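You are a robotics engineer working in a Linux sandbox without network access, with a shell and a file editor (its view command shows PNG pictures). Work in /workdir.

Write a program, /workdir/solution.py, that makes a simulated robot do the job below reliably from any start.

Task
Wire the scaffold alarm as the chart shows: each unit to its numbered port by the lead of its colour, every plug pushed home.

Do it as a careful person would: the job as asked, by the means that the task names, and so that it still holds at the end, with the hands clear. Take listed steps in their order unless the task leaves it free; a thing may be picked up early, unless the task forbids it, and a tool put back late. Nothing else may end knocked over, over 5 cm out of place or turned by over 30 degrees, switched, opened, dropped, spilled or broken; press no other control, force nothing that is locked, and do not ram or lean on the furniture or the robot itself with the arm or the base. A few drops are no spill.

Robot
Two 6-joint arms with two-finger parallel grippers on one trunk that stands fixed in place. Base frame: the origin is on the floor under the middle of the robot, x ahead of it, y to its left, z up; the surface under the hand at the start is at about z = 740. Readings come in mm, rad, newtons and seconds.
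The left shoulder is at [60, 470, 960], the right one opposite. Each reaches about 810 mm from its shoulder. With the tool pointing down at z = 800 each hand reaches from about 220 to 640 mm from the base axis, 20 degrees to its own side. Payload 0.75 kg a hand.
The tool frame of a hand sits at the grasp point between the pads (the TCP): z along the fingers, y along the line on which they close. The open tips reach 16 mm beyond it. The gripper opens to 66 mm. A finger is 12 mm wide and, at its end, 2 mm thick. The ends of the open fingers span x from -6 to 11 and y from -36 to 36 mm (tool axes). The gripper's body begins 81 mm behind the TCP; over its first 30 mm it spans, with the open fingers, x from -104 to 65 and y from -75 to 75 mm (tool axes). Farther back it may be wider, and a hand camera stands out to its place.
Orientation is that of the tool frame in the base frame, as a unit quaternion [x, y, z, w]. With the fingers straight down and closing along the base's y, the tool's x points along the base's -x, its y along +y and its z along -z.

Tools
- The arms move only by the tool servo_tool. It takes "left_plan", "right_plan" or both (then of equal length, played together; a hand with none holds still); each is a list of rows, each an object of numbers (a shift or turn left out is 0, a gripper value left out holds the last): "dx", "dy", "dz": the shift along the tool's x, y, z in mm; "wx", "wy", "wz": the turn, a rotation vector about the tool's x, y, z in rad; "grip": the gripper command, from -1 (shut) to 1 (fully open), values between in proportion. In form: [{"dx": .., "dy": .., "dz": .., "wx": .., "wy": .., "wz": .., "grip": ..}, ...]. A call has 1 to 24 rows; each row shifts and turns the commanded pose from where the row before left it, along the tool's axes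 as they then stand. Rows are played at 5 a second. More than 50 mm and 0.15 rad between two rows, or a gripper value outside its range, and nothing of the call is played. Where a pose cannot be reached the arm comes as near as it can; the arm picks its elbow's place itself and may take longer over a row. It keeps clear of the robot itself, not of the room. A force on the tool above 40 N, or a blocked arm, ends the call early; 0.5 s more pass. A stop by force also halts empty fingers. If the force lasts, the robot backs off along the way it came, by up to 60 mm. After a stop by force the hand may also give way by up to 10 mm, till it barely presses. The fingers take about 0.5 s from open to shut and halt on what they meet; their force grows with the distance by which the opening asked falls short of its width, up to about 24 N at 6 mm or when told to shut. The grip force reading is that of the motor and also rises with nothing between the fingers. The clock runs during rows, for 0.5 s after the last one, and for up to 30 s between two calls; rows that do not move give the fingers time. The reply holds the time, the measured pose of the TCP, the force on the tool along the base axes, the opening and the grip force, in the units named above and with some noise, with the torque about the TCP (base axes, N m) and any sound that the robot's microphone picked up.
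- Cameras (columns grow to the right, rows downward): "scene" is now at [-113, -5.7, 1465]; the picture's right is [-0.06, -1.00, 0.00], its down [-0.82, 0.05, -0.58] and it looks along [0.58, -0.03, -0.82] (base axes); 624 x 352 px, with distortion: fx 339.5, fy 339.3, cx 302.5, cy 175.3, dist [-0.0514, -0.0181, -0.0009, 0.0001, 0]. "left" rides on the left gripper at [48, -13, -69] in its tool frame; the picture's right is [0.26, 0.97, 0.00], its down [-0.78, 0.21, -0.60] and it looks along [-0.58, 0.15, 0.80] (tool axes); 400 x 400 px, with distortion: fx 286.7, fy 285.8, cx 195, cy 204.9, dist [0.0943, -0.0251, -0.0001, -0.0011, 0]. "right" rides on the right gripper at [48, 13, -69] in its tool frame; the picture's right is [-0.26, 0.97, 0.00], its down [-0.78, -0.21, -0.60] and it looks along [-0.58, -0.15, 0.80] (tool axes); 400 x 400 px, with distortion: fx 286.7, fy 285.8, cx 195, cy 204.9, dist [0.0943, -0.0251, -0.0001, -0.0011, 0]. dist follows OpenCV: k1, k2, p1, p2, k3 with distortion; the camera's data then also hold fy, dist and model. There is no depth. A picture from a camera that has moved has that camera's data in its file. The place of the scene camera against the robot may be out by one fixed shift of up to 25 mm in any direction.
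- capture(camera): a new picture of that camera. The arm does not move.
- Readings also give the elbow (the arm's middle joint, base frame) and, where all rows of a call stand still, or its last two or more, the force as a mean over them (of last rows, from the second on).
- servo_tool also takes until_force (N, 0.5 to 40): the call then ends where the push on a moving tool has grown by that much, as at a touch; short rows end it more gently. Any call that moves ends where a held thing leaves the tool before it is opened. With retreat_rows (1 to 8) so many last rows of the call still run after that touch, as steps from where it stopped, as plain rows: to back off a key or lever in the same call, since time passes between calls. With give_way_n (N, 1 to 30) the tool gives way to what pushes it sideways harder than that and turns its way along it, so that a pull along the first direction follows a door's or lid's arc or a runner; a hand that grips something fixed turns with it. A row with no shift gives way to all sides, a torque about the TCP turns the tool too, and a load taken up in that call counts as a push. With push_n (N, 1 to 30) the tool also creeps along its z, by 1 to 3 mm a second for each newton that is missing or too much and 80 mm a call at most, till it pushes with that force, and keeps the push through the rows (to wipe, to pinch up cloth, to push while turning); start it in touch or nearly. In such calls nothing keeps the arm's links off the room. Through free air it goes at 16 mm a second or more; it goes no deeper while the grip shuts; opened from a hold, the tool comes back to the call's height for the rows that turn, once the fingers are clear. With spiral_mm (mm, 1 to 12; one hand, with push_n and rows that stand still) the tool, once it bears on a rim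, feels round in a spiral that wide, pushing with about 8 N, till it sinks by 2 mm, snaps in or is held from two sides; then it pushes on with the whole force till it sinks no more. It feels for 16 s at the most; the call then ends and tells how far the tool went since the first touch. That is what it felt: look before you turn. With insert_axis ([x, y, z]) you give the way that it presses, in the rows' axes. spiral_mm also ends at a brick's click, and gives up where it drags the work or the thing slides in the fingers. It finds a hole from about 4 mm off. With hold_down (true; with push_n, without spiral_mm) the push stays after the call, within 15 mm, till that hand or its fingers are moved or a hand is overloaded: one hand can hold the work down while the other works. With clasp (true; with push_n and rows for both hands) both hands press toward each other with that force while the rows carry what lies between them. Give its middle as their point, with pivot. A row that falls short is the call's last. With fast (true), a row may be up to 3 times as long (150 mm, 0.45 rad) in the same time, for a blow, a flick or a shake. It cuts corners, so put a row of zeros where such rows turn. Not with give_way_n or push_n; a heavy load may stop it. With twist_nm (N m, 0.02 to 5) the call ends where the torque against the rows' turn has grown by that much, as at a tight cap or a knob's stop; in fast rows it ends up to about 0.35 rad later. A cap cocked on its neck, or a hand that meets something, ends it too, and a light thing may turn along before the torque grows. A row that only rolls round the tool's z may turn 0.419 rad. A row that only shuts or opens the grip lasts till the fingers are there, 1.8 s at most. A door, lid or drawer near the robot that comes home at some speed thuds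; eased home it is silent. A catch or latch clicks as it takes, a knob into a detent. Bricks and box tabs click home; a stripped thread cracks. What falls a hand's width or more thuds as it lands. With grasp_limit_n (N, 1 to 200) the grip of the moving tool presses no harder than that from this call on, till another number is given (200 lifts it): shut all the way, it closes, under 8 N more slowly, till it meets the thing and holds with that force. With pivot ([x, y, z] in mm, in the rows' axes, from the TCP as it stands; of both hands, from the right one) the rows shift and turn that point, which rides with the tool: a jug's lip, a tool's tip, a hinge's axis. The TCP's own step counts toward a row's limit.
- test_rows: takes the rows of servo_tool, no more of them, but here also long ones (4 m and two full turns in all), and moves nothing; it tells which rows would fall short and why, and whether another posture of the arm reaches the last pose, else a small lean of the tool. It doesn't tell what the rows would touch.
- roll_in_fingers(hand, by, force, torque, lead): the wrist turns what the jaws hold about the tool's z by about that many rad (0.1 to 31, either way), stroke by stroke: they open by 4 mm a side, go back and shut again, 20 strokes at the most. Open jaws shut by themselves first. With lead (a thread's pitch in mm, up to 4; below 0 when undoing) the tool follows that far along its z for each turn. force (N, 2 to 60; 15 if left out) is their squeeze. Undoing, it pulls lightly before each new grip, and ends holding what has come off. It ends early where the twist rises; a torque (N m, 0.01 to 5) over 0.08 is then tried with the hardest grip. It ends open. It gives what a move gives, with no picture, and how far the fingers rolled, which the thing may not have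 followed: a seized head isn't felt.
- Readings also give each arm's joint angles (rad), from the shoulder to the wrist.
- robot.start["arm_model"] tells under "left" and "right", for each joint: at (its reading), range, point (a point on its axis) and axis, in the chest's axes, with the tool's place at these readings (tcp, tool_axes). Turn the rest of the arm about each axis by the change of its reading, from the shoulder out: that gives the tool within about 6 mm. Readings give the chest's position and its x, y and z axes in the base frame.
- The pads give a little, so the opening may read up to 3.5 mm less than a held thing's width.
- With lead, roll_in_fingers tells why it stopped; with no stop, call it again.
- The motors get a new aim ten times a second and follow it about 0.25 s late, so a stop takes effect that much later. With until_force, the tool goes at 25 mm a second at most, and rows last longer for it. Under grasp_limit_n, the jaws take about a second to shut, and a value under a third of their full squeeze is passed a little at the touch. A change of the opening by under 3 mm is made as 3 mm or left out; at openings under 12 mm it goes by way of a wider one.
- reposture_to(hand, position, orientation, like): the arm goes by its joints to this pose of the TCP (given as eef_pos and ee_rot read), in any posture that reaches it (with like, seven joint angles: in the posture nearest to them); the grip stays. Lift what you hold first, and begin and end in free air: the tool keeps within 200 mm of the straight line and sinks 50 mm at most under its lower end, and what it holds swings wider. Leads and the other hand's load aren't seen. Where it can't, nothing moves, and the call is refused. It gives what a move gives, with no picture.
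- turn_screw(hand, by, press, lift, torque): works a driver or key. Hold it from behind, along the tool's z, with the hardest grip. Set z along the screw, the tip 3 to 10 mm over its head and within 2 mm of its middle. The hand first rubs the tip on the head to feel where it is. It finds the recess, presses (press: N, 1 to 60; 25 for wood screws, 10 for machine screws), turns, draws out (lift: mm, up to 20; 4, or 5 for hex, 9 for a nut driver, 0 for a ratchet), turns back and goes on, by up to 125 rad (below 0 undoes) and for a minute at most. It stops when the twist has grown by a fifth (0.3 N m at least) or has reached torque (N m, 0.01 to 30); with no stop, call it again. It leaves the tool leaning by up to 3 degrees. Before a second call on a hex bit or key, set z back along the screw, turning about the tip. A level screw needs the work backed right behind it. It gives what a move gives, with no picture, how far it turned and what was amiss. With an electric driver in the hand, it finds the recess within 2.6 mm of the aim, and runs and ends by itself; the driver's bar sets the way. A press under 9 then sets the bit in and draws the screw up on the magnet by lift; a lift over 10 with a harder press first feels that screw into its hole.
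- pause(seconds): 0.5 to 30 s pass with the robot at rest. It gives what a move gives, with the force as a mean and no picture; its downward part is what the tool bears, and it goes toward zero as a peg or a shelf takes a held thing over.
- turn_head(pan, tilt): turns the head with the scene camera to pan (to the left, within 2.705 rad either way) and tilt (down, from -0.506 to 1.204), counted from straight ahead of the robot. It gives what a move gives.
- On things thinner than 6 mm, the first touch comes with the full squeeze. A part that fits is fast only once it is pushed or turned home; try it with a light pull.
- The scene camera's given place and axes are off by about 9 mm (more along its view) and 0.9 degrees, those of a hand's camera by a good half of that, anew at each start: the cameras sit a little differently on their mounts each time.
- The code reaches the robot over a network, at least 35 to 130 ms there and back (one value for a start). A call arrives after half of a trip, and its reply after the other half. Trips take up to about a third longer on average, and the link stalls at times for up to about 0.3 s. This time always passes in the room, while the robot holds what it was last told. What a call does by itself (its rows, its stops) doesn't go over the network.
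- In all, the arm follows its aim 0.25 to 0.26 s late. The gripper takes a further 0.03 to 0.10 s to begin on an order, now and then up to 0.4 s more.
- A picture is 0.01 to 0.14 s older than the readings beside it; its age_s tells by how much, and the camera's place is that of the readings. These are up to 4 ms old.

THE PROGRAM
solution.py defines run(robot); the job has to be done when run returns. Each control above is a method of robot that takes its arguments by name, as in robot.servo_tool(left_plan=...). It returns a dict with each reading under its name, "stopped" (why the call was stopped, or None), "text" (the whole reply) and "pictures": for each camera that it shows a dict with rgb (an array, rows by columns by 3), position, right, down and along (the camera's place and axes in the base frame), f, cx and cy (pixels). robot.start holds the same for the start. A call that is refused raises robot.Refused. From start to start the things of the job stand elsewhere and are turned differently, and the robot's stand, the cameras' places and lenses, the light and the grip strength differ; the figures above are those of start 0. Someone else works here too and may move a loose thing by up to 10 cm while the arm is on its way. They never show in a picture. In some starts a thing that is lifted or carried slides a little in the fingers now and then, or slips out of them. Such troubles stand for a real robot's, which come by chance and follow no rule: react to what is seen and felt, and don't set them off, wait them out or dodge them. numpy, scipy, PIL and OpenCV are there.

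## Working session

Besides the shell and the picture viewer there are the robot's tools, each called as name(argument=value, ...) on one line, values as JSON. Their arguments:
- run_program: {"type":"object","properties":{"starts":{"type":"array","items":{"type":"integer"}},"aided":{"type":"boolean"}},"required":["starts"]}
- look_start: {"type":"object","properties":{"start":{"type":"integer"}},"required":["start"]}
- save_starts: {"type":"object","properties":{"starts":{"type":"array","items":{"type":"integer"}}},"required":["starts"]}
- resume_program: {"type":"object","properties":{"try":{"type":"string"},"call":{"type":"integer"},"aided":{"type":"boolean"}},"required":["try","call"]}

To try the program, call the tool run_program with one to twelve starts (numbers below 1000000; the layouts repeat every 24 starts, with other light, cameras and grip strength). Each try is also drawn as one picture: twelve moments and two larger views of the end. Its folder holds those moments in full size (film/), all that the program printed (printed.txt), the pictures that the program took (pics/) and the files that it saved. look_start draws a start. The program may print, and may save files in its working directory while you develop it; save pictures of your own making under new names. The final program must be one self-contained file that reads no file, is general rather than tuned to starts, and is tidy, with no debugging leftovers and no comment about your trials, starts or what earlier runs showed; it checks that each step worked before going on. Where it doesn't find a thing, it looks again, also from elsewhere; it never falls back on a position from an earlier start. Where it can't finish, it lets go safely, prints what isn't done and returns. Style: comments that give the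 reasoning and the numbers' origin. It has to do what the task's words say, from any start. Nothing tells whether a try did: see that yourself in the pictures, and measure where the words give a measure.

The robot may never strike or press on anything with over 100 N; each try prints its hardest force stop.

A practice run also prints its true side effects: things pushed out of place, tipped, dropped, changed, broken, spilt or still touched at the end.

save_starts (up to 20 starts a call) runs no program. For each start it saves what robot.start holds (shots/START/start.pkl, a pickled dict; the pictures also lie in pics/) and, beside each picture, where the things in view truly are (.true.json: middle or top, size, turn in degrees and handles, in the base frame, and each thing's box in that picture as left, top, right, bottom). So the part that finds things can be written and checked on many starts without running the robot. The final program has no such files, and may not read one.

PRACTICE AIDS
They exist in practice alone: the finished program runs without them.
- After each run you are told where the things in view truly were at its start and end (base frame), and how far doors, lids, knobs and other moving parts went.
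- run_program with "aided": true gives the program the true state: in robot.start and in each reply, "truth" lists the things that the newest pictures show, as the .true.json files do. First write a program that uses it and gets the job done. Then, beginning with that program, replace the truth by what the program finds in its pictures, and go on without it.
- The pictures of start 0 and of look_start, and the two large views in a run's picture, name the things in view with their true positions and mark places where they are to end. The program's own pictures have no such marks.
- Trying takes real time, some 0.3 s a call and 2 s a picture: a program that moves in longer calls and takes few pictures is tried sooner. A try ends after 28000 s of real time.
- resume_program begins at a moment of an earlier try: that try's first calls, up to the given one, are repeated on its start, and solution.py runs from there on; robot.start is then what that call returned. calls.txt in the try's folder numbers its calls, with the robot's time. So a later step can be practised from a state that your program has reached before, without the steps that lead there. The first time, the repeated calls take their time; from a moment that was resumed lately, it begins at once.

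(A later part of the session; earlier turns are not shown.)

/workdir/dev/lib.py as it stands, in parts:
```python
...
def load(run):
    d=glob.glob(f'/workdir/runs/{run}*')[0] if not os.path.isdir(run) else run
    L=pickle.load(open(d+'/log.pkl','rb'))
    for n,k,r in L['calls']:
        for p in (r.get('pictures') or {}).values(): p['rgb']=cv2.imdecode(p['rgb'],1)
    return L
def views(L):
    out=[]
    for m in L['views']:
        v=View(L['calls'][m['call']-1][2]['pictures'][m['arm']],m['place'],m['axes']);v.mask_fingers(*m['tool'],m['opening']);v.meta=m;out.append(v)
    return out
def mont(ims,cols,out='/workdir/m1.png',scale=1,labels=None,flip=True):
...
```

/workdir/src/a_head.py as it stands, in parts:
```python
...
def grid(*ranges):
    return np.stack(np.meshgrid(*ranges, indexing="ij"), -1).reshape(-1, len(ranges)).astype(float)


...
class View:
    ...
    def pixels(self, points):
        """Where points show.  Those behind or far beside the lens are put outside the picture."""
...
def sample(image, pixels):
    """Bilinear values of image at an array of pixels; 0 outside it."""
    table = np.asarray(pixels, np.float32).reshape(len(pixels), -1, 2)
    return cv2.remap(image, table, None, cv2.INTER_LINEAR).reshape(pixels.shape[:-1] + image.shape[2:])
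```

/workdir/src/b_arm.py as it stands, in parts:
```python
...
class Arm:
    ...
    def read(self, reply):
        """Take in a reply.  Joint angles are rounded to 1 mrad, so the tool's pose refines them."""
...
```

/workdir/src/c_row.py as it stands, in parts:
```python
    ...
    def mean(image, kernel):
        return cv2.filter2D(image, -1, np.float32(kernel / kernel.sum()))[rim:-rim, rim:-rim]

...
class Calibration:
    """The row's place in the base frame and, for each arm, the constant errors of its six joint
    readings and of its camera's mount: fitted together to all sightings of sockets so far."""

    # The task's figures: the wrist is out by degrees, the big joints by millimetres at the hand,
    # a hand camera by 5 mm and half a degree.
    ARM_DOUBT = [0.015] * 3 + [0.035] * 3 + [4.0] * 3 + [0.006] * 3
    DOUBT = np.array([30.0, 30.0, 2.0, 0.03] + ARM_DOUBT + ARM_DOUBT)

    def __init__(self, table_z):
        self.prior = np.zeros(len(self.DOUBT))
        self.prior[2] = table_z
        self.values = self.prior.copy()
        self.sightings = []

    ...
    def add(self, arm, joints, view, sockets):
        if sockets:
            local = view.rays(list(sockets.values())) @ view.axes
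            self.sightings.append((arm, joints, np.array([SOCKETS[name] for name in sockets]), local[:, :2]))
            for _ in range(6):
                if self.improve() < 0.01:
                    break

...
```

run_program(starts=[42,47,16,28,30,39])

```text
start 42: the program ran to its end; ended at 133 s after 106 calls; force stops 0; side effects: none; picture: runs/010_start42/film.png
truly, at the start (base frame, mm): red lead middle [335.0, 146.0, 743.0]; red plug middle [329.0, 327.0, 746.0], turned -42.0 degrees; red plug middle [341.0, -36.0, 746.0], turned -40.0 degrees; white lead middle [230.0, 203.0, 743.0]; white plug middle [270.0, 382.0, 746.0], turned 93.0 degrees; white plug middle [254.0, 18.0, 746.0], turned 107.0 degrees; orange lead middle [407.0, 123.0, 743.0]; orange plug middle [415.0, 304.0, 746.0], turned -47.0 degrees; orange plug middle [399.0, -59.0, 746.0], turned -48.0 degrees; blue lead middle [251.0, 100.0, 743.0]; blue plug middle [280.0, 280.0, 746.0], turned -52.0 degrees; blue plug middle [223.0, -79.0, 746.0], turned -55.0 degrees; green lead middle [297.0, -347.0, 743.0]; green plug middle [293.0, -166.0, 746.0], turned -132.0 degrees; green plug middle [301.0, -529.0, 746.0], turned -47.0 degrees; purple lead middle [400.0, -340.0, 743.0]
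truly, at the end (base frame, mm): red lead middle [335.0, 146.0, 743.0]; red plug middle [329.0, 327.0, 746.0], turned -42.0 degrees; red plug middle [341.0, -36.0, 746.0], turned -40.0 degrees; white lead middle [230.0, 203.0, 743.0]; white plug middle [270.0, 382.0, 746.0], turned 93.0 degrees; white plug middle [254.0, 18.0, 746.0], turned 107.0 degrees; orange lead middle [407.0, 123.0, 743.0]; orange plug middle [415.0, 304.0, 746.0], turned -47.0 degrees; orange plug middle [399.0, -59.0, 746.0], turned -48.0 degrees; blue lead middle [251.0, 100.0, 743.0]; blue plug middle [280.0, 280.0, 746.0], turned -52.0 degrees; blue plug middle [223.0, -79.0, 746.0], turned -55.0 degrees; green lead middle [297.0, -347.0, 743.0]; green plug middle [293.0, -166.0, 746.0], turned -132.0 degrees; green plug middle [301.0, -529.0, 746.0], turned -47.0 degrees; purple lead middle [400.0, -340.0, 743.0]
 mm and 0.017 rad; no clear posture reaches the last pose from here)", 'pictures': {}}
[102] -90 0 20 200 [ 0.32 -0.39 -0.87] [inf] {'stopped': None, 'text': "left hand would fall short: row 2 (row 2: the arm would meet the robot's body; short by 99.0 mm and 0.017 rad; no clear posture reaches the last pose from here)", 'left hand would fall short': "row 2 (row 2: the arm would meet the robot's body; short by 99.0 mm and 0.017 rad; no clear posture reaches the last pose from here)", 'pictures': {}}
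[103] -90 0 20 220 [ 0.32 -0.39 -0.87] [inf] {'stopped': None, 'text': "left hand would fall short: row 2 (row 2: the arm would meet the robot's body; short by 91.0 mm and 0.017 rad; no clear posture reaches the last pose from here)", 'left hand would fall short': "row 2 (row 2: the arm would meet the robot's body; short by 91.0 mm and 0.017 rad; no clear posture reaches the last pose from here)", 'pictures': {}}
[104] -90 0 20 240 [ 0.32 -0.39 -0.87] [inf] {'stopped': None, 'text': "left hand would fall short: row 2 (row 2: the arm would meet the robot's body; short by 72.0 mm and 0.0 rad; no clear posture reaches the last pose from here)", 'left hand would fall short': "row 2 (row 2: the arm would meet the robot's body; short by 72.0 mm and 0.0 rad; no clear posture reaches the last pose from here)", 'pictures': {}}
[105] -90 0 20 260 [ 0.32 -0.39 -0.87] [inf] {'stopped': None, 'text': "left hand would fall short: row 2 (row 2: the arm would meet the robot's body; short by 46.0 mm and 0.0 rad; no clear posture reaches the last pose from here; it does with the tool turned by [0.087, 0.471, -0.209] rad about the base axes)", 'left hand would fall short': "row 2 (row 2: the arm would meet the robot's body; short by 46.0 mm and 0.0 rad; no clear posture reaches the last pose from here; it does with the tool turned by [0.087, 0.471, -0.209] rad about the base axes)", 'pictures': {}}
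[106] -90 0 20 280 [ 0.32 -0.39 -0.87] [inf] {'stopped': None, 'text': "left hand would fall short: row 2 (row 2: the arm would meet the robot's body; short by 33.0 mm and 0.0 rad; no clear posture reaches the last pose from here; it does with the tool turned by [0.052, 0.227, -0.105] rad about the base axes)", 'left hand would fall short': "row 2 (row 2: the arm would meet the robot's body; short by 33.0 mm and 0.0 rad; no clear posture reaches the last pose from here; it does with the tool turned by [0.052, 0.227, -0.105] rad about the base axes)", 'pictures': {}}
[106] cpu 5 pics 30

start 47: the program ran to its end; ended at 131 s after 106 calls; force stops 0; side effects: none; picture: runs/010_start47/film.png
truly, at the start (base frame, mm): red lead middle [344.0, 321.0, 743.0]; red plug middle [338.0, 502.0, 747.0], turned -89.0 degrees; red plug middle [349.0, 140.0, 746.0], turned -40.0 degrees; white lead middle [242.0, 327.0, 743.0]; white plug middle [239.0, 509.0, 746.0], turned -42.0 degrees; white plug middle [244.0, 145.0, 746.0], turned -48.0 degrees; orange lead middle [407.0, 329.0, 743.0]; orange plug middle [424.0, 510.0, 746.0], turned -50.0 degrees; orange plug middle [391.0, 148.0, 746.0], turned -51.0 degrees; blue lead middle [313.0, 394.0, 743.0]; blue plug middle [360.0, 571.0, 746.0], turned -9.0 degrees; blue plug middle [266.0, 219.0, 746.0], turned -55.0 degrees; green lead middle [361.0, -203.0, 744.0]; green plug middle [294.0, -35.0, 746.0], turned 20.0 degrees; green plug middle [402.0, -378.0, 746.0], turned -149.0 degrees; purple lead middle [405.0, -111.0, 743.0]
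truly, at the end (base frame, mm): red lead middle [344.0, 321.0, 743.0]; red plug middle [338.0, 502.0, 747.0], turned -89.0 degrees; red plug middle [349.0, 140.0, 746.0], turned -40.0 degrees; white lead middle [242.0, 327.0, 743.0]; white plug middle [239.0, 509.0, 746.0], turned -42.0 degrees; white plug middle [244.0, 145.0, 746.0], turned -48.0 degrees; orange lead middle [407.0, 329.0, 743.0]; orange plug middle [424.0, 510.0, 746.0], turned -50.0 degrees; orange plug middle [391.0, 148.0, 746.0], turned -51.0 degrees; blue lead middle [313.0, 394.0, 743.0]; blue plug middle [360.0, 571.0, 746.0], turned -9.0 degrees; blue plug middle [266.0, 219.0, 746.0], turned -55.0 degrees; green lead middle [361.0, -203.0, 744.0]; green plug middle [294.0, -35.0, 746.0], turned 20.0 degrees; green plug middle [402.0, -378.0, 746.0], turned -149.0 degrees; purple lead middle [405.0, -111.0, 743.0]
'text': "left hand would fall short: row 2 (row 2: the arm would meet the robot's body; short by 107.0 mm and 0.017 rad; no clear posture reaches the last pose from here)", 'left hand would fall short': "row 2 (row 2: the arm would meet the robot's body; short by 107.0 mm and 0.017 rad; no clear posture reaches the last pose from here)", 'pictures': {}}
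[102] -90 0 20 200 [ 0.32 -0.39 -0.87] [0.95] {'stopped': None, 'text': "left hand would fall short: row 2 (row 2: the arm would meet the robot's body; short by 101.0 mm and 0.035 rad; no clear posture reaches the last pose from here)", 'left hand would fall short': "row 2 (row 2: the arm would meet the robot's body; short by 101.0 mm and 0.035 rad; no clear posture reaches the last pose from here)", 'pictures': {}}
[103] -90 0 20 220 [ 0.32 -0.39 -0.87] [inf] {'stopped': None, 'text': "left hand would fall short: row 2 (row 2: the arm would meet the robot's body; short by 83.0 mm and 0.017 rad; no clear posture reaches the last pose from here)", 'left hand would fall short': "row 2 (row 2: the arm would meet the robot's body; short by 83.0 mm and 0.017 rad; no clear posture reaches the last pose from here)", 'pictures': {}}
[104] -90 0 20 240 [ 0.32 -0.39 -0.87] [inf] {'stopped': None, 'text': "left hand would fall short: row 2 (row 2: the arm would meet the robot's body; short by 56.0 mm and 0.0 rad; no clear posture reaches the last pose from here; it does with the tool turned by [0.035, 0.489, -0.192] rad about the base axes)", 'left hand would fall short': "row 2 (row 2: the arm would meet the robot's body; short by 56.0 mm and 0.0 rad; no clear posture reaches the last pose from here; it does with the tool turned by [0.035, 0.489, -0.192] rad about the base axes)", 'pictures': {}}
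[105] -90 0 20 260 [ 0.32 -0.39 -0.87] [inf] {'stopped': None, 'text': "left hand would fall short: row 2 (row 2: the arm would meet the robot's body; short by 40.0 mm and 0.0 rad; no clear posture reaches the last pose from here; it does with the tool turned by [0.017, 0.244, -0.105] rad about the base axes)", 'left hand would fall short': "row 2 (row 2: the arm would meet the robot's body; short by 40.0 mm and 0.0 rad; no clear posture reaches the last pose from here; it does with the tool turned by [0.017, 0.244, -0.105] rad about the base axes)", 'pictures': {}}
[106] -90 0 20 280 [ 0.32 -0.39 -0.87] [inf] {'stopped': None, 'text': 'every row is in reach', 'every row is in reach': '', 'pictures': {}}
[106] cpu 5 pics 30

start 16: the program ran to its end; ended at 122 s after 70 calls; force stops 0; side effects: none; picture: runs/010_start16/film.png
truly, at the start (base frame, mm): red lead middle [438.0, 267.0, 743.0]; red plug middle [448.0, 448.0, 746.0], turned -47.0 degrees; red plug middle [429.0, 85.0, 746.0], turned -45.0 degrees; white lead middle [372.0, 316.0, 743.0]; white plug middle [405.0, 494.0, 746.0], turned -26.0 degrees; white plug middle [358.0, 134.0, 746.0], turned -1.0 degrees; orange lead middle [488.0, 233.0, 743.0]; orange plug middle [510.0, 413.0, 746.0], turned -52.0 degrees; orange plug middle [466.0, 52.0, 746.0], turned -52.0 degrees; blue lead middle [383.0, 195.0, 743.0]; blue plug middle [397.0, 377.0, 746.0], turned -6.0 degrees; blue plug middle [358.0, 15.0, 746.0], turned -18.0 degrees; green lead middle [505.0, -320.0, 743.0]; green plug middle [520.0, -138.0, 746.0], turned -49.0 degrees; green plug middle [490.0, -501.0, 746.0], turned -52.0 degrees; purple lead middle [482.0, -251.0, 745.0]
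truly, at the end (base frame, mm): red lead middle [438.0, 267.0, 743.0]; red plug middle [448.0, 448.0, 746.0], turned -47.0 degrees; red plug middle [429.0, 85.0, 746.0], turned -45.0 degrees; white lead middle [372.0, 316.0, 743.0]; white plug middle [405.0, 494.0, 746.0], turned -26.0 degrees; white plug middle [358.0, 134.0, 746.0], turned -1.0 degrees; orange lead middle [488.0, 233.0, 743.0]; orange plug middle [510.0, 413.0, 746.0], turned -52.0 degrees; orange plug middle [466.0, 52.0, 746.0], turned -52.0 degrees; blue lead middle [383.0, 195.0, 743.0]; blue plug middle [397.0, 377.0, 746.0], turned -6.0 degrees; blue plug middle [358.0, 15.0, 746.0], turned -18.0 degrees; green lead middle [505.0, -320.0, 743.0]; green plug middle [520.0, -138.0, 746.0], turned -49.0 degrees; green plug middle [490.0, -501.0, 746.0], turned -52.0 degrees; purple lead middle [482.0, -251.0, 745.0]
1 [[-4.0, -12.0, -9.0, 4.0, -10.0, -5.0], [3.0, 12.0, 11.0, 10.0, 6.0, 1.0]]
[12] left [-120.    190.    130.      0.65    0.35    0.  ] 0 ['SIREN', 'BEACON'] 0.06 [[-4.0, -11.0, -9.0, -2.0, -9.0, -4.0], [2.0, 12.0, 11.0, 4.0, 7.0, 2.0]]
[14] left [-95.   100.    70.     0.     0.45   0.  ] 0 ['port 1', 'port 2'] 0.11 [[-3.0, -9.0, -9.0, -4.0, -7.0, -3.0], [3.0, 12.0, 5.0, 2.0, 9.0, 3.0]]
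[16] left [-100.     10.     80.      0.      0.45   -0.2 ] 0 ['port 3', 'port 4', 'port 5'] 0.17 [[-5.0, -6.0, -9.0, -2.0, -5.0, -9.0], [1.0, 12.0, -2.0, 4.0, 14.0, -3.0]]
[18] left [-120.    170.    115.     -0.8     0.37   -0.1 ] 0 ['port 1', 'port 2', 'port 3', 'port 4'] 0.13 [[-2.0, -6.0, -8.0, 0.0, -3.0, -4.0], [5.0, 21.0, -2.0, 6.0, 15.0, 2.0]]
[18] [546.38  -9.99 741.41  -0.02] [[ -9.54  -8.34   6.69  80.47 -29.06 -27.69   4.6   -1.42  -7.65   1.53  -0.72   0.84]
 [  0.     0.     0.     0.     0.     0.     0.     0.     0.     0.     0.     0.  ]]
[18] strain [0.]
[20] strain [0.]
[22] strain [0.]
[24] strain [0.]
[39] right [-170.  -290.   190.     0.     0.2    0. ] 0.72 ['CAMERA', 'GATE', 'LAMP'] 0.14 [[-5.0, -12.0, -4.0, 2.0, -8.0, -6.0], [-0.0, 13.0, 9.0, 8.0, 2.0, -0.0]]
[41] right [-120.   -350.    120.      0.6     0.27    0.1 ] 0 ['MOTION', 'CAMERA', 'GATE'] 0.13 [[-1.0, -10.0, -4.0, 12.0, -8.0, -9.0], [4.0, 13.0, 10.0, 18.0, 2.0, -3.0]]
[43] right [ -95.  -285.    75.     0.     0.2    0. ] 0 ['CAMERA', 'GATE'] 0.15 [[-3.0, -7.0, -4.0, 13.0, -0.0, -11.0], [2.0, 13.0, 1.0, 19.0, 6.0, -5.0]]
[45] right [-120.   -190.    130.     -0.65    0.35    0.  ] 0 ['CAMERA', 'GATE'] 0.16 [[-3.0, -10.0, -4.0, 5.0, -6.0, -10.0], [2.0, 13.0, 7.0, 11.0, 3.0, -4.0]]
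[47] right [ -95.   -100.     70.      0.      0.45    0.  ] 0 ['port 7', 'port 8'] 0.15 [[-5.0, -8.0, -4.0, 3.0, -6.0, -6.0], [1.0, 13.0, 5.0, 9.0, 3.0, -0.0]]
[49] right [-100.    -10.     80.      0.      0.45    0.2 ] 0 ['port 4', 'port 5', 'port 6'] 0.18 [[-2.0, -6.0, -4.0, -0.0, -5.0, -0.0], [3.0, 13.0, 3.0, 6.0, 5.0, 6.0]]
[51] right [-120.   -170.    115.      0.8     0.27    0.  ] 0 ['port 4', 'port 5', 'port 6', 'port 7', 'port 8'] 0.2 [[-3.0, -6.0, -9.0, 6.0, 1.0, -6.0], [2.0, 23.0, 3.0, 12.0, 8.0, -0.0]]
[51] [551.3   -5.51 740.2   -0.01] [[-19.81  -8.48   9.04  81.55 -31.36 -27.43   4.41  -2.17  -7.03   0.29  -0.34   0.92]
 [ -7.78  -1.21   2.03  -8.54  10.27 -45.79  -3.49   1.89  11.79  -4.15  -0.41  -1.65]]
[51] strain [0.]
[53] strain [0.]
[55] strain [0.]
[57] strain [0.]
[70] cpu 5 pics 30

start 28: the program ran to its end; ended at 123 s after 70 calls; force stops 0; side effects: none; picture: runs/010_start28/film.png
truly, at the start (base frame, mm): red lead middle [396.0, 209.0, 743.0]; red plug middle [398.0, 390.0, 746.0], turned -45.0 degrees; red plug middle [394.0, 27.0, 746.0], turned -43.0 degrees; white lead middle [290.0, 186.0, 743.0]; white plug middle [272.0, 368.0, 746.0], turned -39.0 degrees; white plug middle [308.0, 6.0, 746.0], turned -42.0 degrees; orange lead middle [462.0, 148.0, 743.0]; orange plug middle [455.0, 329.0, 746.0], turned -43.0 degrees; orange plug middle [469.0, -34.0, 746.0], turned -43.0 degrees; blue lead middle [340.0, 187.0, 743.0]; blue plug middle [330.0, 368.0, 746.0], turned -41.0 degrees; blue plug middle [350.0, 6.0, 746.0], turned -43.0 degrees; green lead middle [340.0, -277.0, 743.0]; green plug middle [336.0, -95.0, 746.0], turned -43.0 degrees; green plug middle [344.0, -459.0, 746.0],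 turned -47.0 degrees; purple lead middle [438.0, -203.0, 743.0]
truly, at the end (base frame, mm): red lead middle [396.0, 209.0, 743.0]; red plug middle [398.0, 390.0, 746.0], turned -45.0 degrees; red plug middle [394.0, 27.0, 746.0], turned -43.0 degrees; white lead middle [290.0, 186.0, 743.0]; white plug middle [272.0, 368.0, 746.0], turned -39.0 degrees; white plug middle [308.0, 6.0, 746.0], turned -42.0 degrees; orange lead middle [462.0, 148.0, 743.0]; orange plug middle [455.0, 329.0, 746.0], turned -43.0 degrees; orange plug middle [469.0, -34.0, 746.0], turned -43.0 degrees; blue lead middle [340.0, 187.0, 743.0]; blue plug middle [330.0, 368.0, 746.0], turned -41.0 degrees; blue plug middle [350.0, 6.0, 746.0], turned -43.0 degrees; green lead middle [340.0, -277.0, 743.0]; green plug middle [336.0, -95.0, 746.0], turned -43.0 degrees; green plug middle [344.0, -459.0, 746.0], turned -47.0 degrees; purple lead middle [438.0, -203.0, 743.0]
-13.0, -5.0, 8.0, -4.0, -10.0], [3.0, 8.0, 7.0, 14.0, 9.0, -4.0]]
[12] left [-120.    190.    130.      0.65    0.35    0.  ] 0 ['SIREN', 'BEACON'] 0.21 [[-3.0, -10.0, -5.0, 3.0, -2.0, -5.0], [3.0, 8.0, 4.0, 9.0, 10.0, 1.0]]
[14] left [-95.   100.    70.     0.     0.45   0.  ] 0 ['port 1', 'port 2'] 0.23 [[-3.0, -6.0, -5.0, 0.0, -2.0, -8.0], [3.0, 8.0, -2.0, 6.0, 11.0, -2.0]]
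[16] left [-100.     10.     80.      0.      0.45   -0.2 ] 0 ['port 3', 'port 4', 'port 5'] 0.17 [[-2.0, -3.0, -5.0, -3.0, -1.0, -5.0], [4.0, 8.0, -5.0, 3.0, 13.0, 1.0]]
[18] left [-120.    170.    115.     -0.8     0.27    0.  ] 0 ['port 1', 'port 2', 'port 3', 'port 4'] 0.13 [[-5.0, -3.0, -6.0, 2.0, -4.0, -7.0], [1.0, 21.0, -5.0, 8.0, 11.0, -1.0]]
[18] [504.78 -50.19 740.13  -0.  ] [[ -6.66  -2.71   7.21  28.93 -39.92 -63.32  -0.54   0.84  -4.15  -7.48  -1.47   1.79]
 [  0.     0.     0.     0.     0.     0.     0.     0.     0.     0.     0.     0.  ]]
[18] strain [0.]
[20] strain [0.]
[22] strain [0.]
[24] strain [0.]
[39] right [-170.  -290.   190.     0.     0.2    0. ] 0.73 ['CAMERA', 'GATE'] 0.14 [[-6.0, -10.0, -11.0, 6.0, -5.0, -9.0], [-0.0, 13.0, 8.0, 12.0, 7.0, -3.0]]
[41] right [-120.   -350.    120.      0.6     0.27    0.1 ] 0 ['MOTION', 'CAMERA', 'GATE'] 0.14 [[-4.0, -15.0, -11.0, 12.0, -4.0, -13.0], [2.0, 13.0, 12.0, 18.0, 8.0, -7.0]]
[43] right [ -95.  -285.    75.     0.     0.2    0. ] 0 ['CAMERA', 'GATE'] 0.17 [[-6.0, -14.0, -11.0, 15.0, -1.0, -20.0], [-0.0, 13.0, 8.0, 21.0, 9.0, -14.0]]
[45] right [-120.   -190.    130.     -0.65    0.35    0.  ] 0 ['CAMERA', 'GATE'] 0.19 [[-7.0, -12.0, -11.0, 5.0, -0.0, -12.0], [-1.0, 13.0, 6.0, 11.0, 10.0, -6.0]]
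[47] right [ -95.   -100.     70.      0.      0.35    0.  ] 0 ['port 6', 'port 7', 'port 8'] 0.17 [[-6.0, -12.0, -11.0, 6.0, -1.0, -11.0], [0.0, 13.0, 4.0, 12.0, 8.0, -5.0]]
[49] right [-100.    -10.     80.      0.      0.35    0.2 ] 0 ['port 4', 'port 5', 'port 6'] 0.2 [[-4.0, -10.0, -11.0, 0.0, -0.0, -5.0], [2.0, 13.0, 5.0, 6.0, 10.0, 1.0]]
[51] right [-120.   -170.    115.      0.8     0.27    0.1 ] 0 ['port 5', 'port 6', 'port 7', 'port 8'] 0.21 [[-6.0, -10.0, -8.0, 7.0, -2.0, -10.0], [-0.0, 19.0, 5.0, 13.0, 9.0, -4.0]]
[51] [501.32 -53.85 738.9   -0.01] [[ -0.13  -2.85   8.43  30.59 -41.34 -62.54  -0.37  -0.12  -3.28  -9.16  -1.7    1.87]
 [ 28.12  10.24  -8.96 -98.49   7.42 -24.59  -0.28  -1.58  -1.8   -7.01  -9.53  -0.56]]
[51] strain [0.]
[53] strain [0.]
[55] strain [0.]
[57] strain [0.]
[70] cpu 5 pics 30

start 30: the program ran to its end; ended at 127 s after 70 calls; force stops 0; side effects: none; picture: runs/010_start30/film.png
truly, at the start (base frame, mm): red lead middle [394.0, 257.0, 743.0]; red plug middle [434.0, 435.0, 746.0], turned -42.0 degrees; red plug middle [393.0, 74.0, 746.0], turned 25.0 degrees; white lead middle [286.0, 141.0, 743.0]; white plug middle [301.0, 322.0, 746.0], turned -49.0 degrees; white plug middle [272.0, -40.0, 746.0], turned -52.0 degrees; orange lead middle [434.0, 154.0, 743.0]; orange plug middle [420.0, 335.0, 746.0], turned -48.0 degrees; orange plug middle [448.0, -28.0, 746.0], turned -41.0 degrees; blue lead middle [436.0, 173.0, 744.0]; blue plug middle [460.0, 353.0, 746.0], turned -17.0 degrees; blue plug middle [401.0, -5.0, 746.0], turned -73.0 degrees; green lead middle [353.0, -273.0, 743.0]; green plug middle [354.0, -91.0, 746.0], turned -45.0 degrees; green plug middle [352.0, -454.0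, 746.0], turned -48.0 degrees; purple lead middle [466.0, -309.0, 743.0]
truly, at the end (base frame, mm): red lead middle [394.0, 257.0, 743.0]; red plug middle [434.0, 435.0, 746.0], turned -42.0 degrees; red plug middle [393.0, 74.0, 746.0], turned 25.0 degrees; white lead middle [286.0, 141.0, 743.0]; white plug middle [301.0, 322.0, 746.0], turned -49.0 degrees; white plug middle [272.0, -40.0, 746.0], turned -52.0 degrees; orange lead middle [434.0, 154.0, 743.0]; orange plug middle [420.0, 335.0, 746.0], turned -48.0 degrees; orange plug middle [448.0, -28.0, 746.0], turned -41.0 degrees; blue lead middle [436.0, 173.0, 744.0]; blue plug middle [460.0, 353.0, 746.0], turned -17.0 degrees; blue plug middle [401.0, -5.0, 746.0], turned -73.0 degrees; green lead middle [353.0, -273.0, 743.0]; green plug middle [354.0, -91.0, 746.0], turned -45.0 degrees; green plug middle [352.0, -454.0, 746.0], turned -48.0 degrees; purple lead middle [466.0, -309.0, 743.0]
0 ['SIREN', 'BEACON'] 0.05 [[-3.0, -15.0, -4.0, 6.0, -7.0, -10.0], [3.0, 12.0, 8.0, 12.0, 7.0, -4.0]]
[12] left [-120.    190.    130.      0.65    0.35    0.  ] 0 ['SIREN', 'BEACON'] 0.13 [[-2.0, -14.0, -4.0, 3.0, -5.0, -5.0], [4.0, 12.0, 6.0, 9.0, 8.0, 1.0]]
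[14] left [-95.   100.    70.     0.     0.45   0.  ] 0 ['port 1', 'port 2'] 0.16 [[-2.0, -13.0, -4.0, -5.0, -7.0, -0.0], [4.0, 12.0, 4.0, 1.0, 5.0, 6.0]]
[16] left [-100.     10.     80.      0.      0.45   -0.2 ] 0 ['port 3', 'port 4', 'port 5'] 0.13 [[-2.0, -14.0, -4.0, -3.0, -6.0, 0.0], [4.0, 12.0, 9.0, 3.0, 5.0, 6.0]]
[18] left [-120.    170.    115.     -0.8     0.27    0.  ] 0 ['port 1', 'port 2', 'port 3', 'port 4'] 0.13 [[-2.0, -14.0, -5.0, -1.0, -5.0, -0.0], [4.0, 19.0, 9.0, 5.0, 6.0, 6.0]]
[18] [495.45 -50.58 739.5   -0.  ] [[-1.98 -4.56  7.89 10.8   9.47 16.26  3.95 -4.01 -6.32  2.59  1.61 -0.15]
 [ 0.    0.    0.    0.    0.    0.    0.    0.    0.    0.    0.    0.  ]]
[18] strain [0.]
[20] strain [0.]
[22] strain [0.]
[24] strain [0.]
[39] right [-170.  -290.   190.     0.     0.2    0. ] 0.74 ['CAMERA', 'GATE', 'LAMP'] 0.11 [[-7.0, -17.0, -5.0, 4.0, -7.0, -11.0], [-1.0, 14.0, 8.0, 10.0, 4.0, -5.0]]
[41] right [-120.   -350.    120.      0.6     0.27    0.1 ] 0 ['MOTION', 'CAMERA', 'GATE'] 0.11 [[-5.0, -13.0, -5.0, 10.0, 2.0, -15.0], [1.0, 14.0, 6.0, 16.0, 8.0, -9.0]]
[43] right [ -95.  -285.    75.     0.     0.1    0. ] 0 ['CAMERA', 'GATE'] 0.12 [[-1.0, -12.0, -5.0, 5.0, 4.0, -8.0], [5.0, 14.0, 2.0, 11.0, 9.0, -2.0]]
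[45] right [-120.   -190.    130.     -0.65    0.35    0.  ] 0 ['CAMERA', 'GATE'] 0.12 [[-3.0, -14.0, -5.0, -2.0, -3.0, -5.0], [3.0, 14.0, 7.0, 4.0, 5.0, 1.0]]
[47] right [ -95.   -100.     70.      0.      0.35    0.  ] 0 ['port 6', 'port 7', 'port 8'] 0.12 [[-3.0, -16.0, -5.0, 2.0, -4.0, -7.0], [3.0, 14.0, 8.0, 8.0, 5.0, -1.0]]
[49] right [-100.    -10.     80.      0.      0.35    0.2 ] 0 ['port 4', 'port 5', 'port 6'] 0.11 [[-2.0, -12.0, -5.0, -11.0, -2.0, 5.0], [4.0, 14.0, 6.0, -5.0, 9.0, 11.0]]
[51] right [-120.   -170.    115.      0.8     0.27    0.1 ] 0 ['port 5', 'port 6', 'port 7', 'port 8'] 0.16 [[-4.0, -12.0, -7.0, -1.0, -2.0, -4.0], [2.0, 19.0, 6.0, 5.0, 8.0, 2.0]]
[51] [495.86 -50.73 739.46  -0.  ] [[ -2.4   -4.87   7.17  11.13  10.    16.33   4.15  -4.26  -5.91   2.08   1.39  -0.13]
 [ 10.33   2.02  -0.75 -33.41  21.1  -26.38  -2.33  -3.19   3.23  -2.11  -4.67  -0.5 ]]
[51] strain [0.]
[53] strain [0.]
[55] strain [0.]
[57] strain [0.]
[70] cpu 5 pics 30

start 39: the program ran to its end; ended at 125 s after 70 calls; force stops 0; side effects: none; picture: runs/010_start39/film.png
truly, at the start (base frame, mm): red lead middle [384.0, 318.0, 743.0]; red plug middle [385.0, 499.0, 746.0], turned -45.0 degrees; red plug middle [383.0, 136.0, 746.0], turned -42.0 degrees; white lead middle [264.0, 160.0, 743.0]; white plug middle [263.0, 341.0, 746.0], turned -40.0 degrees; white plug middle [268.0, -21.0, 746.0], turned -50.0 degrees; orange lead middle [425.0, 270.0, 743.0]; orange plug middle [430.0, 452.0, 746.0], turned -46.0 degrees; orange plug middle [421.0, 88.0, 746.0], turned -47.0 degrees; blue lead middle [307.0, 242.0, 744.0]; blue plug middle [342.0, 420.0, 746.0], turned -74.0 degrees; blue plug middle [279.0, 65.0, 747.0],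 turned -94.0 degrees; green lead middle [330.0, -119.0, 743.0]; green plug middle [333.0, 60.0, 746.0], turned -60.0 degrees; green plug middle [334.0, -298.0, 746.0], turned -52.0 degrees; purple lead middle [451.0, -196.0, 743.0]
truly, at the end (base frame, mm): red lead middle [384.0, 318.0, 743.0]; red plug middle [385.0, 499.0, 746.0], turned -45.0 degrees; red plug middle [383.0, 136.0, 746.0], turned -42.0 degrees; white lead middle [264.0, 160.0, 743.0]; white plug middle [263.0, 341.0, 746.0], turned -40.0 degrees; white plug middle [268.0, -21.0, 746.0], turned -50.0 degrees; orange lead middle [425.0, 270.0, 743.0]; orange plug middle [430.0, 452.0, 746.0], turned -46.0 degrees; orange plug middle [421.0, 88.0, 746.0], turned -47.0 degrees; blue lead middle [307.0, 242.0, 744.0]; blue plug middle [342.0, 420.0, 746.0], turned -74.0 degrees; blue plug middle [279.0, 65.0, 747.0], turned -94.0 degrees; green lead middle [330.0, -119.0, 743.0]; green plug middle [333.0, 60.0, 746.0], turned -60.0 degrees; green plug middle [334.0, -298.0, 746.0], turned -52.0 degrees; purple lead middle [451.0, -196.0, 743.0]
, -10.0, -6.0, 11.0, -8.0, -13.0], [3.0, 15.0, 10.0, 17.0, 2.0, -7.0]]
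[12] left [-120.    190.    130.      0.65    0.35    0.  ] 0 ['SIREN', 'BEACON'] 0.07 [[-3.0, -14.0, -6.0, 5.0, -4.0, -11.0], [3.0, 15.0, 10.0, 11.0, 4.0, -5.0]]
[14] left [-95.   100.    70.     0.     0.35   0.  ] 0 ['port 1', 'port 2', 'port 3'] 0.07 [[-1.0, -14.0, -6.0, 3.0, -3.0, -3.0], [4.0, 15.0, 9.0, 9.0, 5.0, 3.0]]
[16] left [-100.     10.     80.      0.      0.35   -0.2 ] 0 ['port 3', 'port 4', 'port 5'] 0.2 [[-4.0, -11.0, -6.0, 2.0, -3.0, -3.0], [2.0, 15.0, 7.0, 8.0, 5.0, 3.0]]
[18] left [-120.    170.    115.     -0.8     0.27   -0.1 ] 0 ['port 1', 'port 2', 'port 3', 'port 4'] 0.21 [[-5.0, -11.0, -4.0, 6.0, -7.0, -10.0], [1.0, 19.0, 7.0, 12.0, 3.0, -4.0]]
[18] [502.29  53.9  742.14   0.01] [[  0.56  -3.58  -1.7  -23.3    9.17  26.7   -0.48   2.03   0.73  -2.54   4.58  -0.99]
 [  0.     0.     0.     0.     0.     0.     0.     0.     0.     0.     0.     0.  ]]
[18] strain [0.]
[20] strain [0.]
[22] strain [0.]
[24] strain [0.]
[39] right [-170.  -290.   190.     0.     0.2    0. ] 0.74 ['CAMERA', 'GATE', 'LAMP'] 0.18 [[-5.0, -12.0, -6.0, 6.0, -7.0, -7.0], [0.0, 13.0, 7.0, 12.0, 5.0, -1.0]]
[41] right [-120.   -350.    120.      0.6     0.27    0.1 ] 0 ['MOTION', 'CAMERA', 'GATE'] 0.18 [[-4.0, -14.0, -4.0, 12.0, -6.0, -12.0], [0.0, 13.0, 7.0, 18.0, 6.0, -6.0]]
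[43] right [ -95.  -285.    75.     0.     0.3    0. ] 0 ['CAMERA', 'GATE'] 0.2 [[-2.0, -16.0, -4.0, 13.0, -8.0, -16.0], [2.0, 13.0, 12.0, 19.0, 5.0, -10.0]]
[45] right [-120.   -190.    130.     -0.65    0.35    0.  ] 0 ['CAMERA', 'GATE'] 0.2 [[-3.0, -14.0, -4.0, 5.0, -9.0, -11.0], [2.0, 13.0, 12.0, 11.0, 5.0, -5.0]]
[47] right [ -95.   -100.     70.      0.      0.45    0.  ] 0 ['port 7', 'port 8'] 0.19 [[-3.0, -11.0, -4.0, 2.0, -9.0, -8.0], [2.0, 13.0, 10.0, 8.0, 3.0, -2.0]]
[49] right [-100.    -10.     80.      0.      0.45    0.2 ] 0 ['port 4', 'port 5', 'port 6'] 0.22 [[-0.0, -6.0, -4.0, -0.0, -9.0, -2.0], [4.0, 13.0, 3.0, 6.0, 4.0, 4.0]]
[51] right [-120.   -170.    115.      0.8     0.37    0.  ] 0 ['port 5', 'port 6', 'port 7', 'port 8'] 0.23 [[-2.0, -6.0, -1.0, 0.0, -12.0, -4.0], [2.0, 20.0, 3.0, 6.0, -3.0, 2.0]]
[51] [503.49  54.98 740.61   0.01] [[ -2.31  -2.99   0.2  -22.94   6.76  27.22  -0.59   1.67   1.44  -3.05   5.06  -0.96]
 [ 15.65  -1.1   -0.91 -10.96 -46.25 -11.08  -3.27   0.17  -0.66  -5.63  -1.26  -0.43]]
[51] strain [0.]
[53] strain [0.]
[55] strain [0.]
[57] strain [0.]
[70] cpu 4 pics 30
```

```bash
cd /workdir; sed -i 's/\[0.035\] \* 3 + \[4.0\] \* 3/[0.05] * 3 + [5.0] * 3/' src/c_row.py; grep -E "^\[[0-9]+\] -?90 " runs/010_start42/printed.txt | sed -E "s/'stopped': None, 'text': //; s/, 'left hand would.*//; s/left hand would fall short: row 2 //" | cut -c1-230
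```

```text
[71] 90 450 0 180 [ 0.    0.39 -0.92] [inf] {"(row 2: the arm would meet the robot's body; short by 174.0 mm and 0.035 rad; no clear posture reaches the last pose from here)"
[72] 90 450 0 200 [ 0.    0.39 -0.92] [0.72] {"(row 2: the arm would meet the robot's body; short by 137.0 mm and 0.017 rad; no clear posture reaches the last pose from here)"
[73] 90 450 0 220 [ 0.    0.39 -0.92] [0.33] {"(row 2: the arm would meet the robot's body; short by 86.0 mm and 0.017 rad; no clear posture reaches the last pose from here; it does with the tool turned by [-0.367, 0.367, 0.122] r
[74] 90 450 0 240 [ 0.    0.39 -0.92] [0.23] {"(row 2: the arm would meet the robot's body; short by 47.0 mm and 0.0 rad; no clear posture reaches the last pose from here; it does with the tool turned by [-0.175, 0.175, 0.052] rad
[75] 90 450 0 260 [ 0.    0.39 -0.92] [0.17] {'every row is in reach', 'every row is in reach': '', 'pictures': {}}
[76] 90 450 0 280 [ 0.    0.39 -0.92] [0.13] {'every row is in reach', 'every row is in reach': '', 'pictures': {}}
[77] 90 450 20 180 [ 0.32  0.39 -0.87] [0.49] {"(row 2: the arm would meet the robot's body; short by 197.0 mm and 0.07 rad; no clear posture reaches the last pose from here)"
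[78] 90 450 20 200 [ 0.32  0.39 -0.87] [0.33] {"(row 2: the arm would meet the robot's body; short by 157.0 mm and 0.052 rad; no clear posture reaches the last pose from here)"
[79] 90 450 20 220 [ 0.32  0.39 -0.87] [0.26] {"(row 2: the arm would meet the robot's body; short by 135.0 mm and 0.035 rad; no clear posture reaches the last pose from here)"
[80] 90 450 20 240 [ 0.32  0.39 -0.87] [0.24] {"(row 2: the arm would meet the robot's body; short by 116.0 mm and 0.017 rad; no clear posture reaches the last pose from here)"
[81] 90 450 20 260 [ 0.32  0.39 -0.87] [0.24] {"(row 2: the arm would meet the robot's body; short by 91.0 mm and 0.017 rad; no clear posture reaches the last pose from here; it does with the tool turned by [-0.384, 0.349, 0.0] ra
[82] 90 450 20 280 [ 0.32  0.39 -0.87] [0.24] {'(row 2: joint 6 at its end (1 is at the shoulder); short by 63.0 mm and 0.017 rad; no clear posture reaches the last pose from here; it does with the tool turned by [-0.192, 0.175, 0
[83] -90 150 0 180 [ 0.   -0.39 -0.92] [inf] {"(row 2: the arm would meet the robot's body; short by 94.0 mm and 0.017 rad; no clear posture reaches the last pose from here)"
[84] -90 150 0 200 [ 0.   -0.39 -0.92] [inf] {"(row 2: the arm would meet the robot's body; short by 93.0 mm and 0.017 rad; no clear posture reaches the last pose from here)"
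[85] -90 150 0 220 [ 0.   -0.39 -0.92] [inf] {"(row 2: the arm would meet the robot's body; short by 72.0 mm and 0.0 rad; no clear posture reaches the last pose from here; it does with the tool turned by [0.017, 0.471, -0.209] rad
[86] -90 150 0 240 [ 0.   -0.39 -0.92] [inf] {"(row 2: the arm would meet the robot's body; short by 17.0 mm and 0.0 rad; no clear posture reaches the last pose from here; it does with the tool turned by [0.017, 0.244, -0.105] rad
[87] -90 150 0 260 [ 0.   -0.39 -0.92] [inf] {'every row is in reach', 'every row is in reach': '', 'pictures': {}}
[88] -90 150 0 280 [ 0.   -0.39 -0.92] [0.98] {'every row is in reach', 'every row is in reach': '', 'pictures': {}}
[89] -90 150 20 180 [ 0.32 -0.39 -0.87] [inf] {"(row 2: the arm would meet the robot's body; short by 106.0 mm and 0.017 rad; no clear posture reaches the last pose from here)"
[90] -90 150 20 200 [ 0.32 -0.39 -0.87] [inf] {"(row 2: the arm would meet the robot's body; short by 106.0 mm and 0.017 rad; no clear posture reaches the last pose from here)"
[91] -90 150 20 220 [ 0.32 -0.39 -0.87] [inf] {"(row 2: the arm would meet the robot's body; short by 98.0 mm and 0.017 rad; no clear posture reaches the last pose from here)"
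[92] -90 150 20 240 [ 0.32 -0.39 -0.87] [inf] {"(row 2: the arm would meet the robot's body; short by 78.0 mm and 0.035 rad; no clear posture reaches the last pose from here)"
[93] -90 150 20 260 [ 0.32 -0.39 -0.87] [inf] {"(row 2: the arm would meet the robot's body; short by 52.0 mm and 0.017 rad; no clear posture reaches the last pose from here; it does with the tool turned by [0.087, 0.471, -0.192] 
[94] -90 150 20 280 [ 0.32 -0.39 -0.87] [inf] {"(row 2: the arm would meet the robot's body; short by 40.0 mm and 0.017 rad; no clear posture reaches the last pose from here; it does with the tool turned by [0.052, 0.244, -0.105] 
[95] -90 0 0 180 [ 0.   -0.39 -0.92] [0.98] {"(row 2: the arm would meet the robot's body; short by 87.0 mm and 0.0 rad; no clear posture reaches the last pose from here)"
[96] -90 0 0 200 [ 0.   -0.39 -0.92] [0.87] {"(row 2: the arm would meet the robot's body; short by 87.0 mm and 0.0 rad; no clear posture reaches the last pose from here)"
[97] -90 0 0 220 [ 0.   -0.39 -0.92] [0.75] {"(row 2: the arm would meet the robot's body; short by 72.0 mm and 0.0 rad; no clear posture reaches the last pose from here; it does with the tool turned by [0.017, 0.471, -0.227] rad 
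[98] -90 0 0 240 [ 0.   -0.39 -0.92] [0.64] {"(row 2: the arm would meet the robot's body; short by 29.0 mm and 0.0 rad; no clear posture reaches the last pose from here; it does with the tool turned by [0.017, 0.244, -0.105] rad 
[99] -90 0 0 260 [ 0.   -0.39 -0.92] [0.52] {'every row is in reach', 'every row is in reach': '', 'pictures': {}}
[100] -90 0 0 280 [ 0.   -0.39 -0.92] [0.41] {'every row is in reach', 'every row is in reach': '', 'pictures': {}}
[101] -90 0 20 180 [ 0.32 -0.39 -0.87] [1.] {"(row 2: the arm would meet the robot's body; short by 99.0 mm and 0.017 rad; no clear posture reaches the last pose from here)"
[102] -90 0 20 200 [ 0.32 -0.39 -0.87] [inf] {"(row 2: the arm would meet the robot's body; short by 99.0 mm and 0.017 rad; no clear posture reaches the last pose from here)"
[103] -90 0 20 220 [ 0.32 -0.39 -0.87] [inf] {"(row 2: the arm would meet the robot's body; short by 91.0 mm and 0.017 rad; no clear posture reaches the last pose from here)"
[104] -90 0 20 240 [ 0.32 -0.39 -0.87] [inf] {"(row 2: the arm would meet the robot's body; short by 72.0 mm and 0.0 rad; no clear posture reaches the last pose from here)"
[105] -90 0 20 260 [ 0.32 -0.39 -0.87] [inf] {"(row 2: the arm would meet the robot's body; short by 46.0 mm and 0.0 rad; no clear posture reaches the last pose from here; it does with the tool turned by [0.087, 0.471, -0.209] rad
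[106] -90 0 20 280 [ 0.32 -0.39 -0.87] [inf] {"(row 2: the arm would meet the robot's body; short by 33.0 mm and 0.0 rad; no clear posture reaches the last pose from here; it does with the tool turned by [0.052, 0.227, -0.105] rad
```

```bash
cd /workdir; python3 - <<'E'
exec(open('dev/lib.py').read())
ims=[];lab=[]
for r in ('010_start42','010_start16'):
    V=views(load(r))
    for i in (7,8,9,10,11,13,22,23,26,28):
        v=V[i];ims.append(v.rgb*(0.5+0.5*v.clear[...,None])+(1-v.clear[...,None])*[0,60,0]);lab.append(f'{r} {i}')
mont(ims,5,labels=lab,scale=0.8)
E
```

```text
(no output)
```

View /workdir/m1.png

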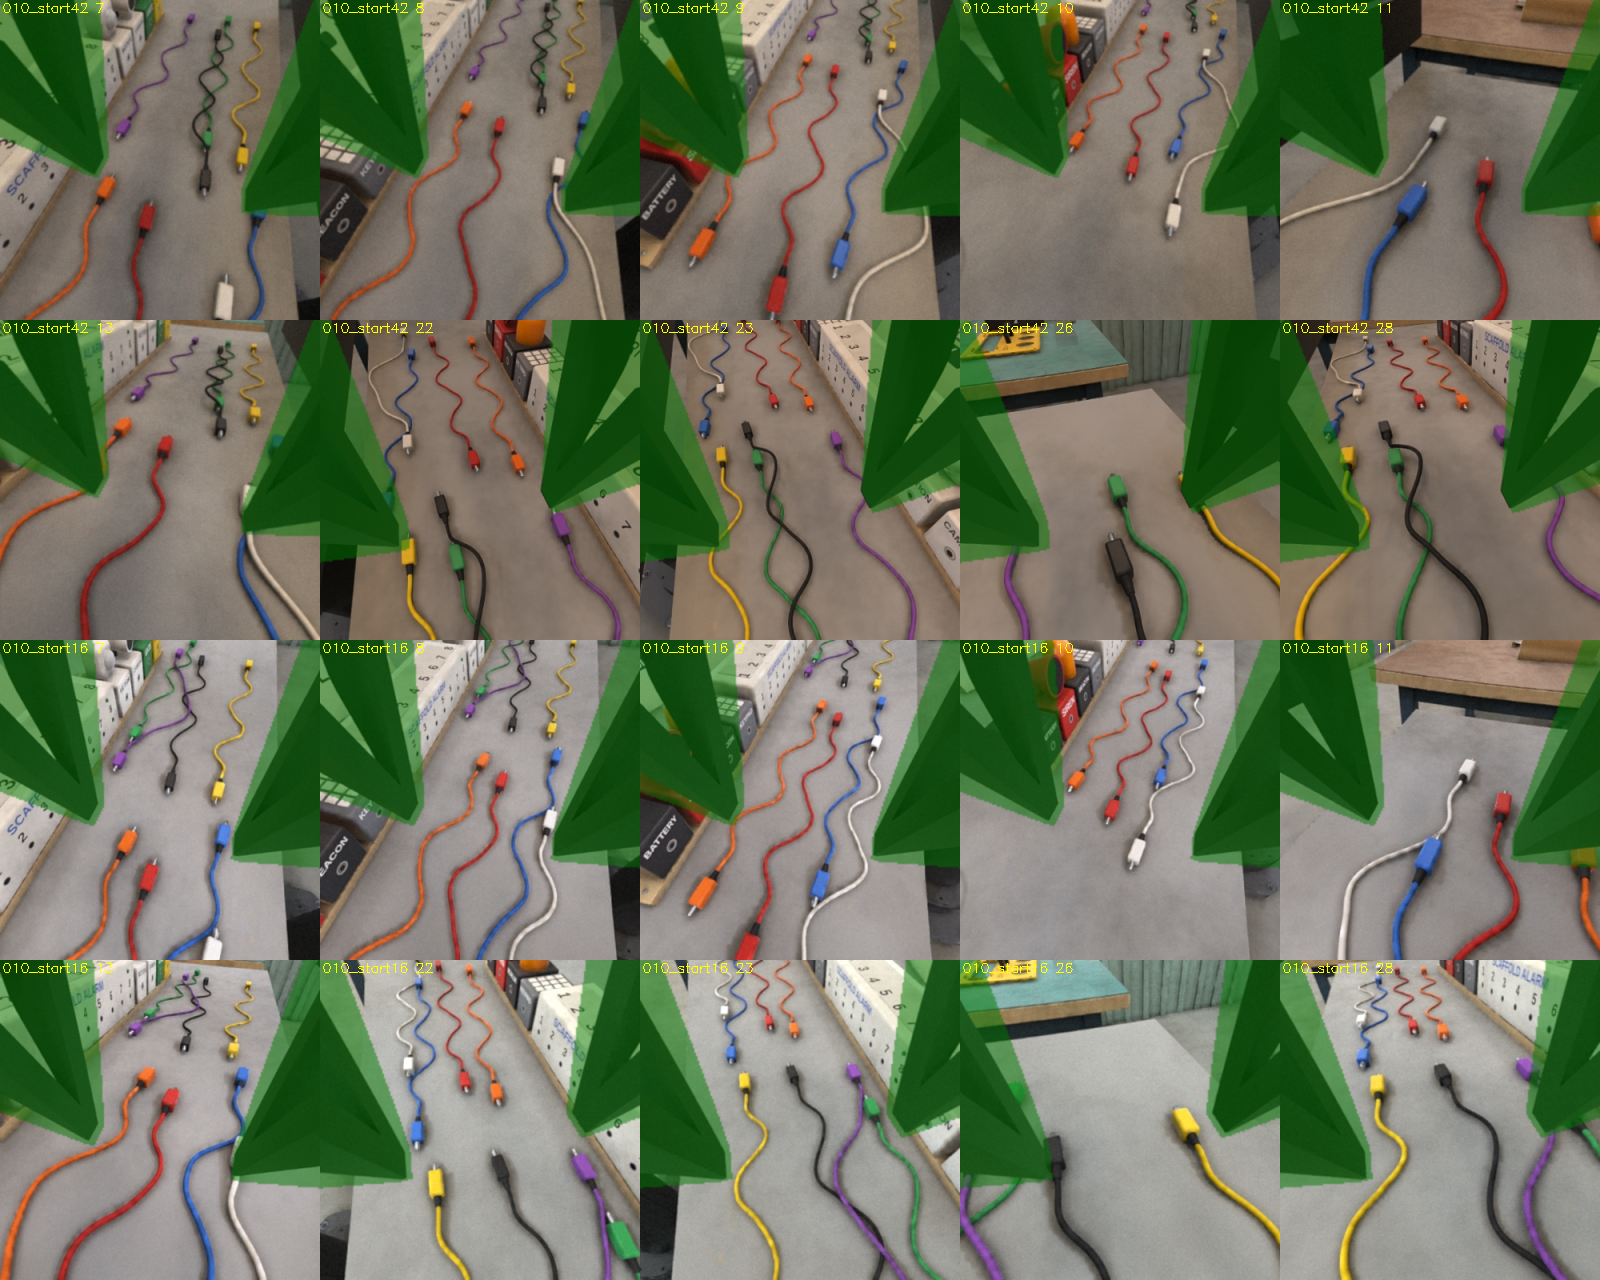

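```bash
cd /workdir
python3 - <<'E'
exec(open('dev/lib.py').read())
import matplotlib; 
E
python3 - <<'E'
exec(open('/workdir/dev/lib.py').read())
ims=[];lab=[]
for r in ('42','47','16','28','30','39'):
    V=views(load('010_start'+r))
    for idx in (range(7,15),range(22,30)):
      H=np.zeros((200,360),np.float32);H2=np.zeros((200,160),np.float32)
      for i in idx:
        v=V[i];g=grid(np.arange(-255,-12,1.),np.arange(-560,560,1.),[4]).reshape(243,-1,3);px=v.pixels(g)
        ok=(sample(v.clear,px)>0.99)&(np.linalg.norm(g-v.place,axis=-1)<350);c=sample(v.rgb,px)[ok];w=np.median(c,0);n=c/w
        a=n[:,0]-(n[:,1]+n[:,2])/2;b=(n[:,1]-n[:,2])*.866;lum=n.mean(1);sat=np.hypot(a,b)/(lum+0.1);hue=np.degrees(np.arctan2(b,a))
        np.add.at(H,(np.clip(199-(sat*100).astype(int),0,199),((hue+30)%360).astype(int)%360),1)
        np.add.at(H2,(np.clip(199-(lum*80).astype(int),0,199),np.clip((sat*100).astype(int),0,159)),1)
      im=np.hstack([np.log1p(H),np.log1p(H2)])*45
      im=np.dstack([im]*3);im[::50,:360,0]=120;im[:,:360:30,0]=120;im[39::40,360:,2]=200;im[:,360::20,2]=200
      ims.append(im);lab.append(f'{r} {w.round()}')
mont(ims,3,labels=lab,flip=False)
E
```

```text
Traceback (most recent call last):
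  File "<stdin>", line 2, in <module>
ModuleNotFoundError: No module named 'matplotlib'
```

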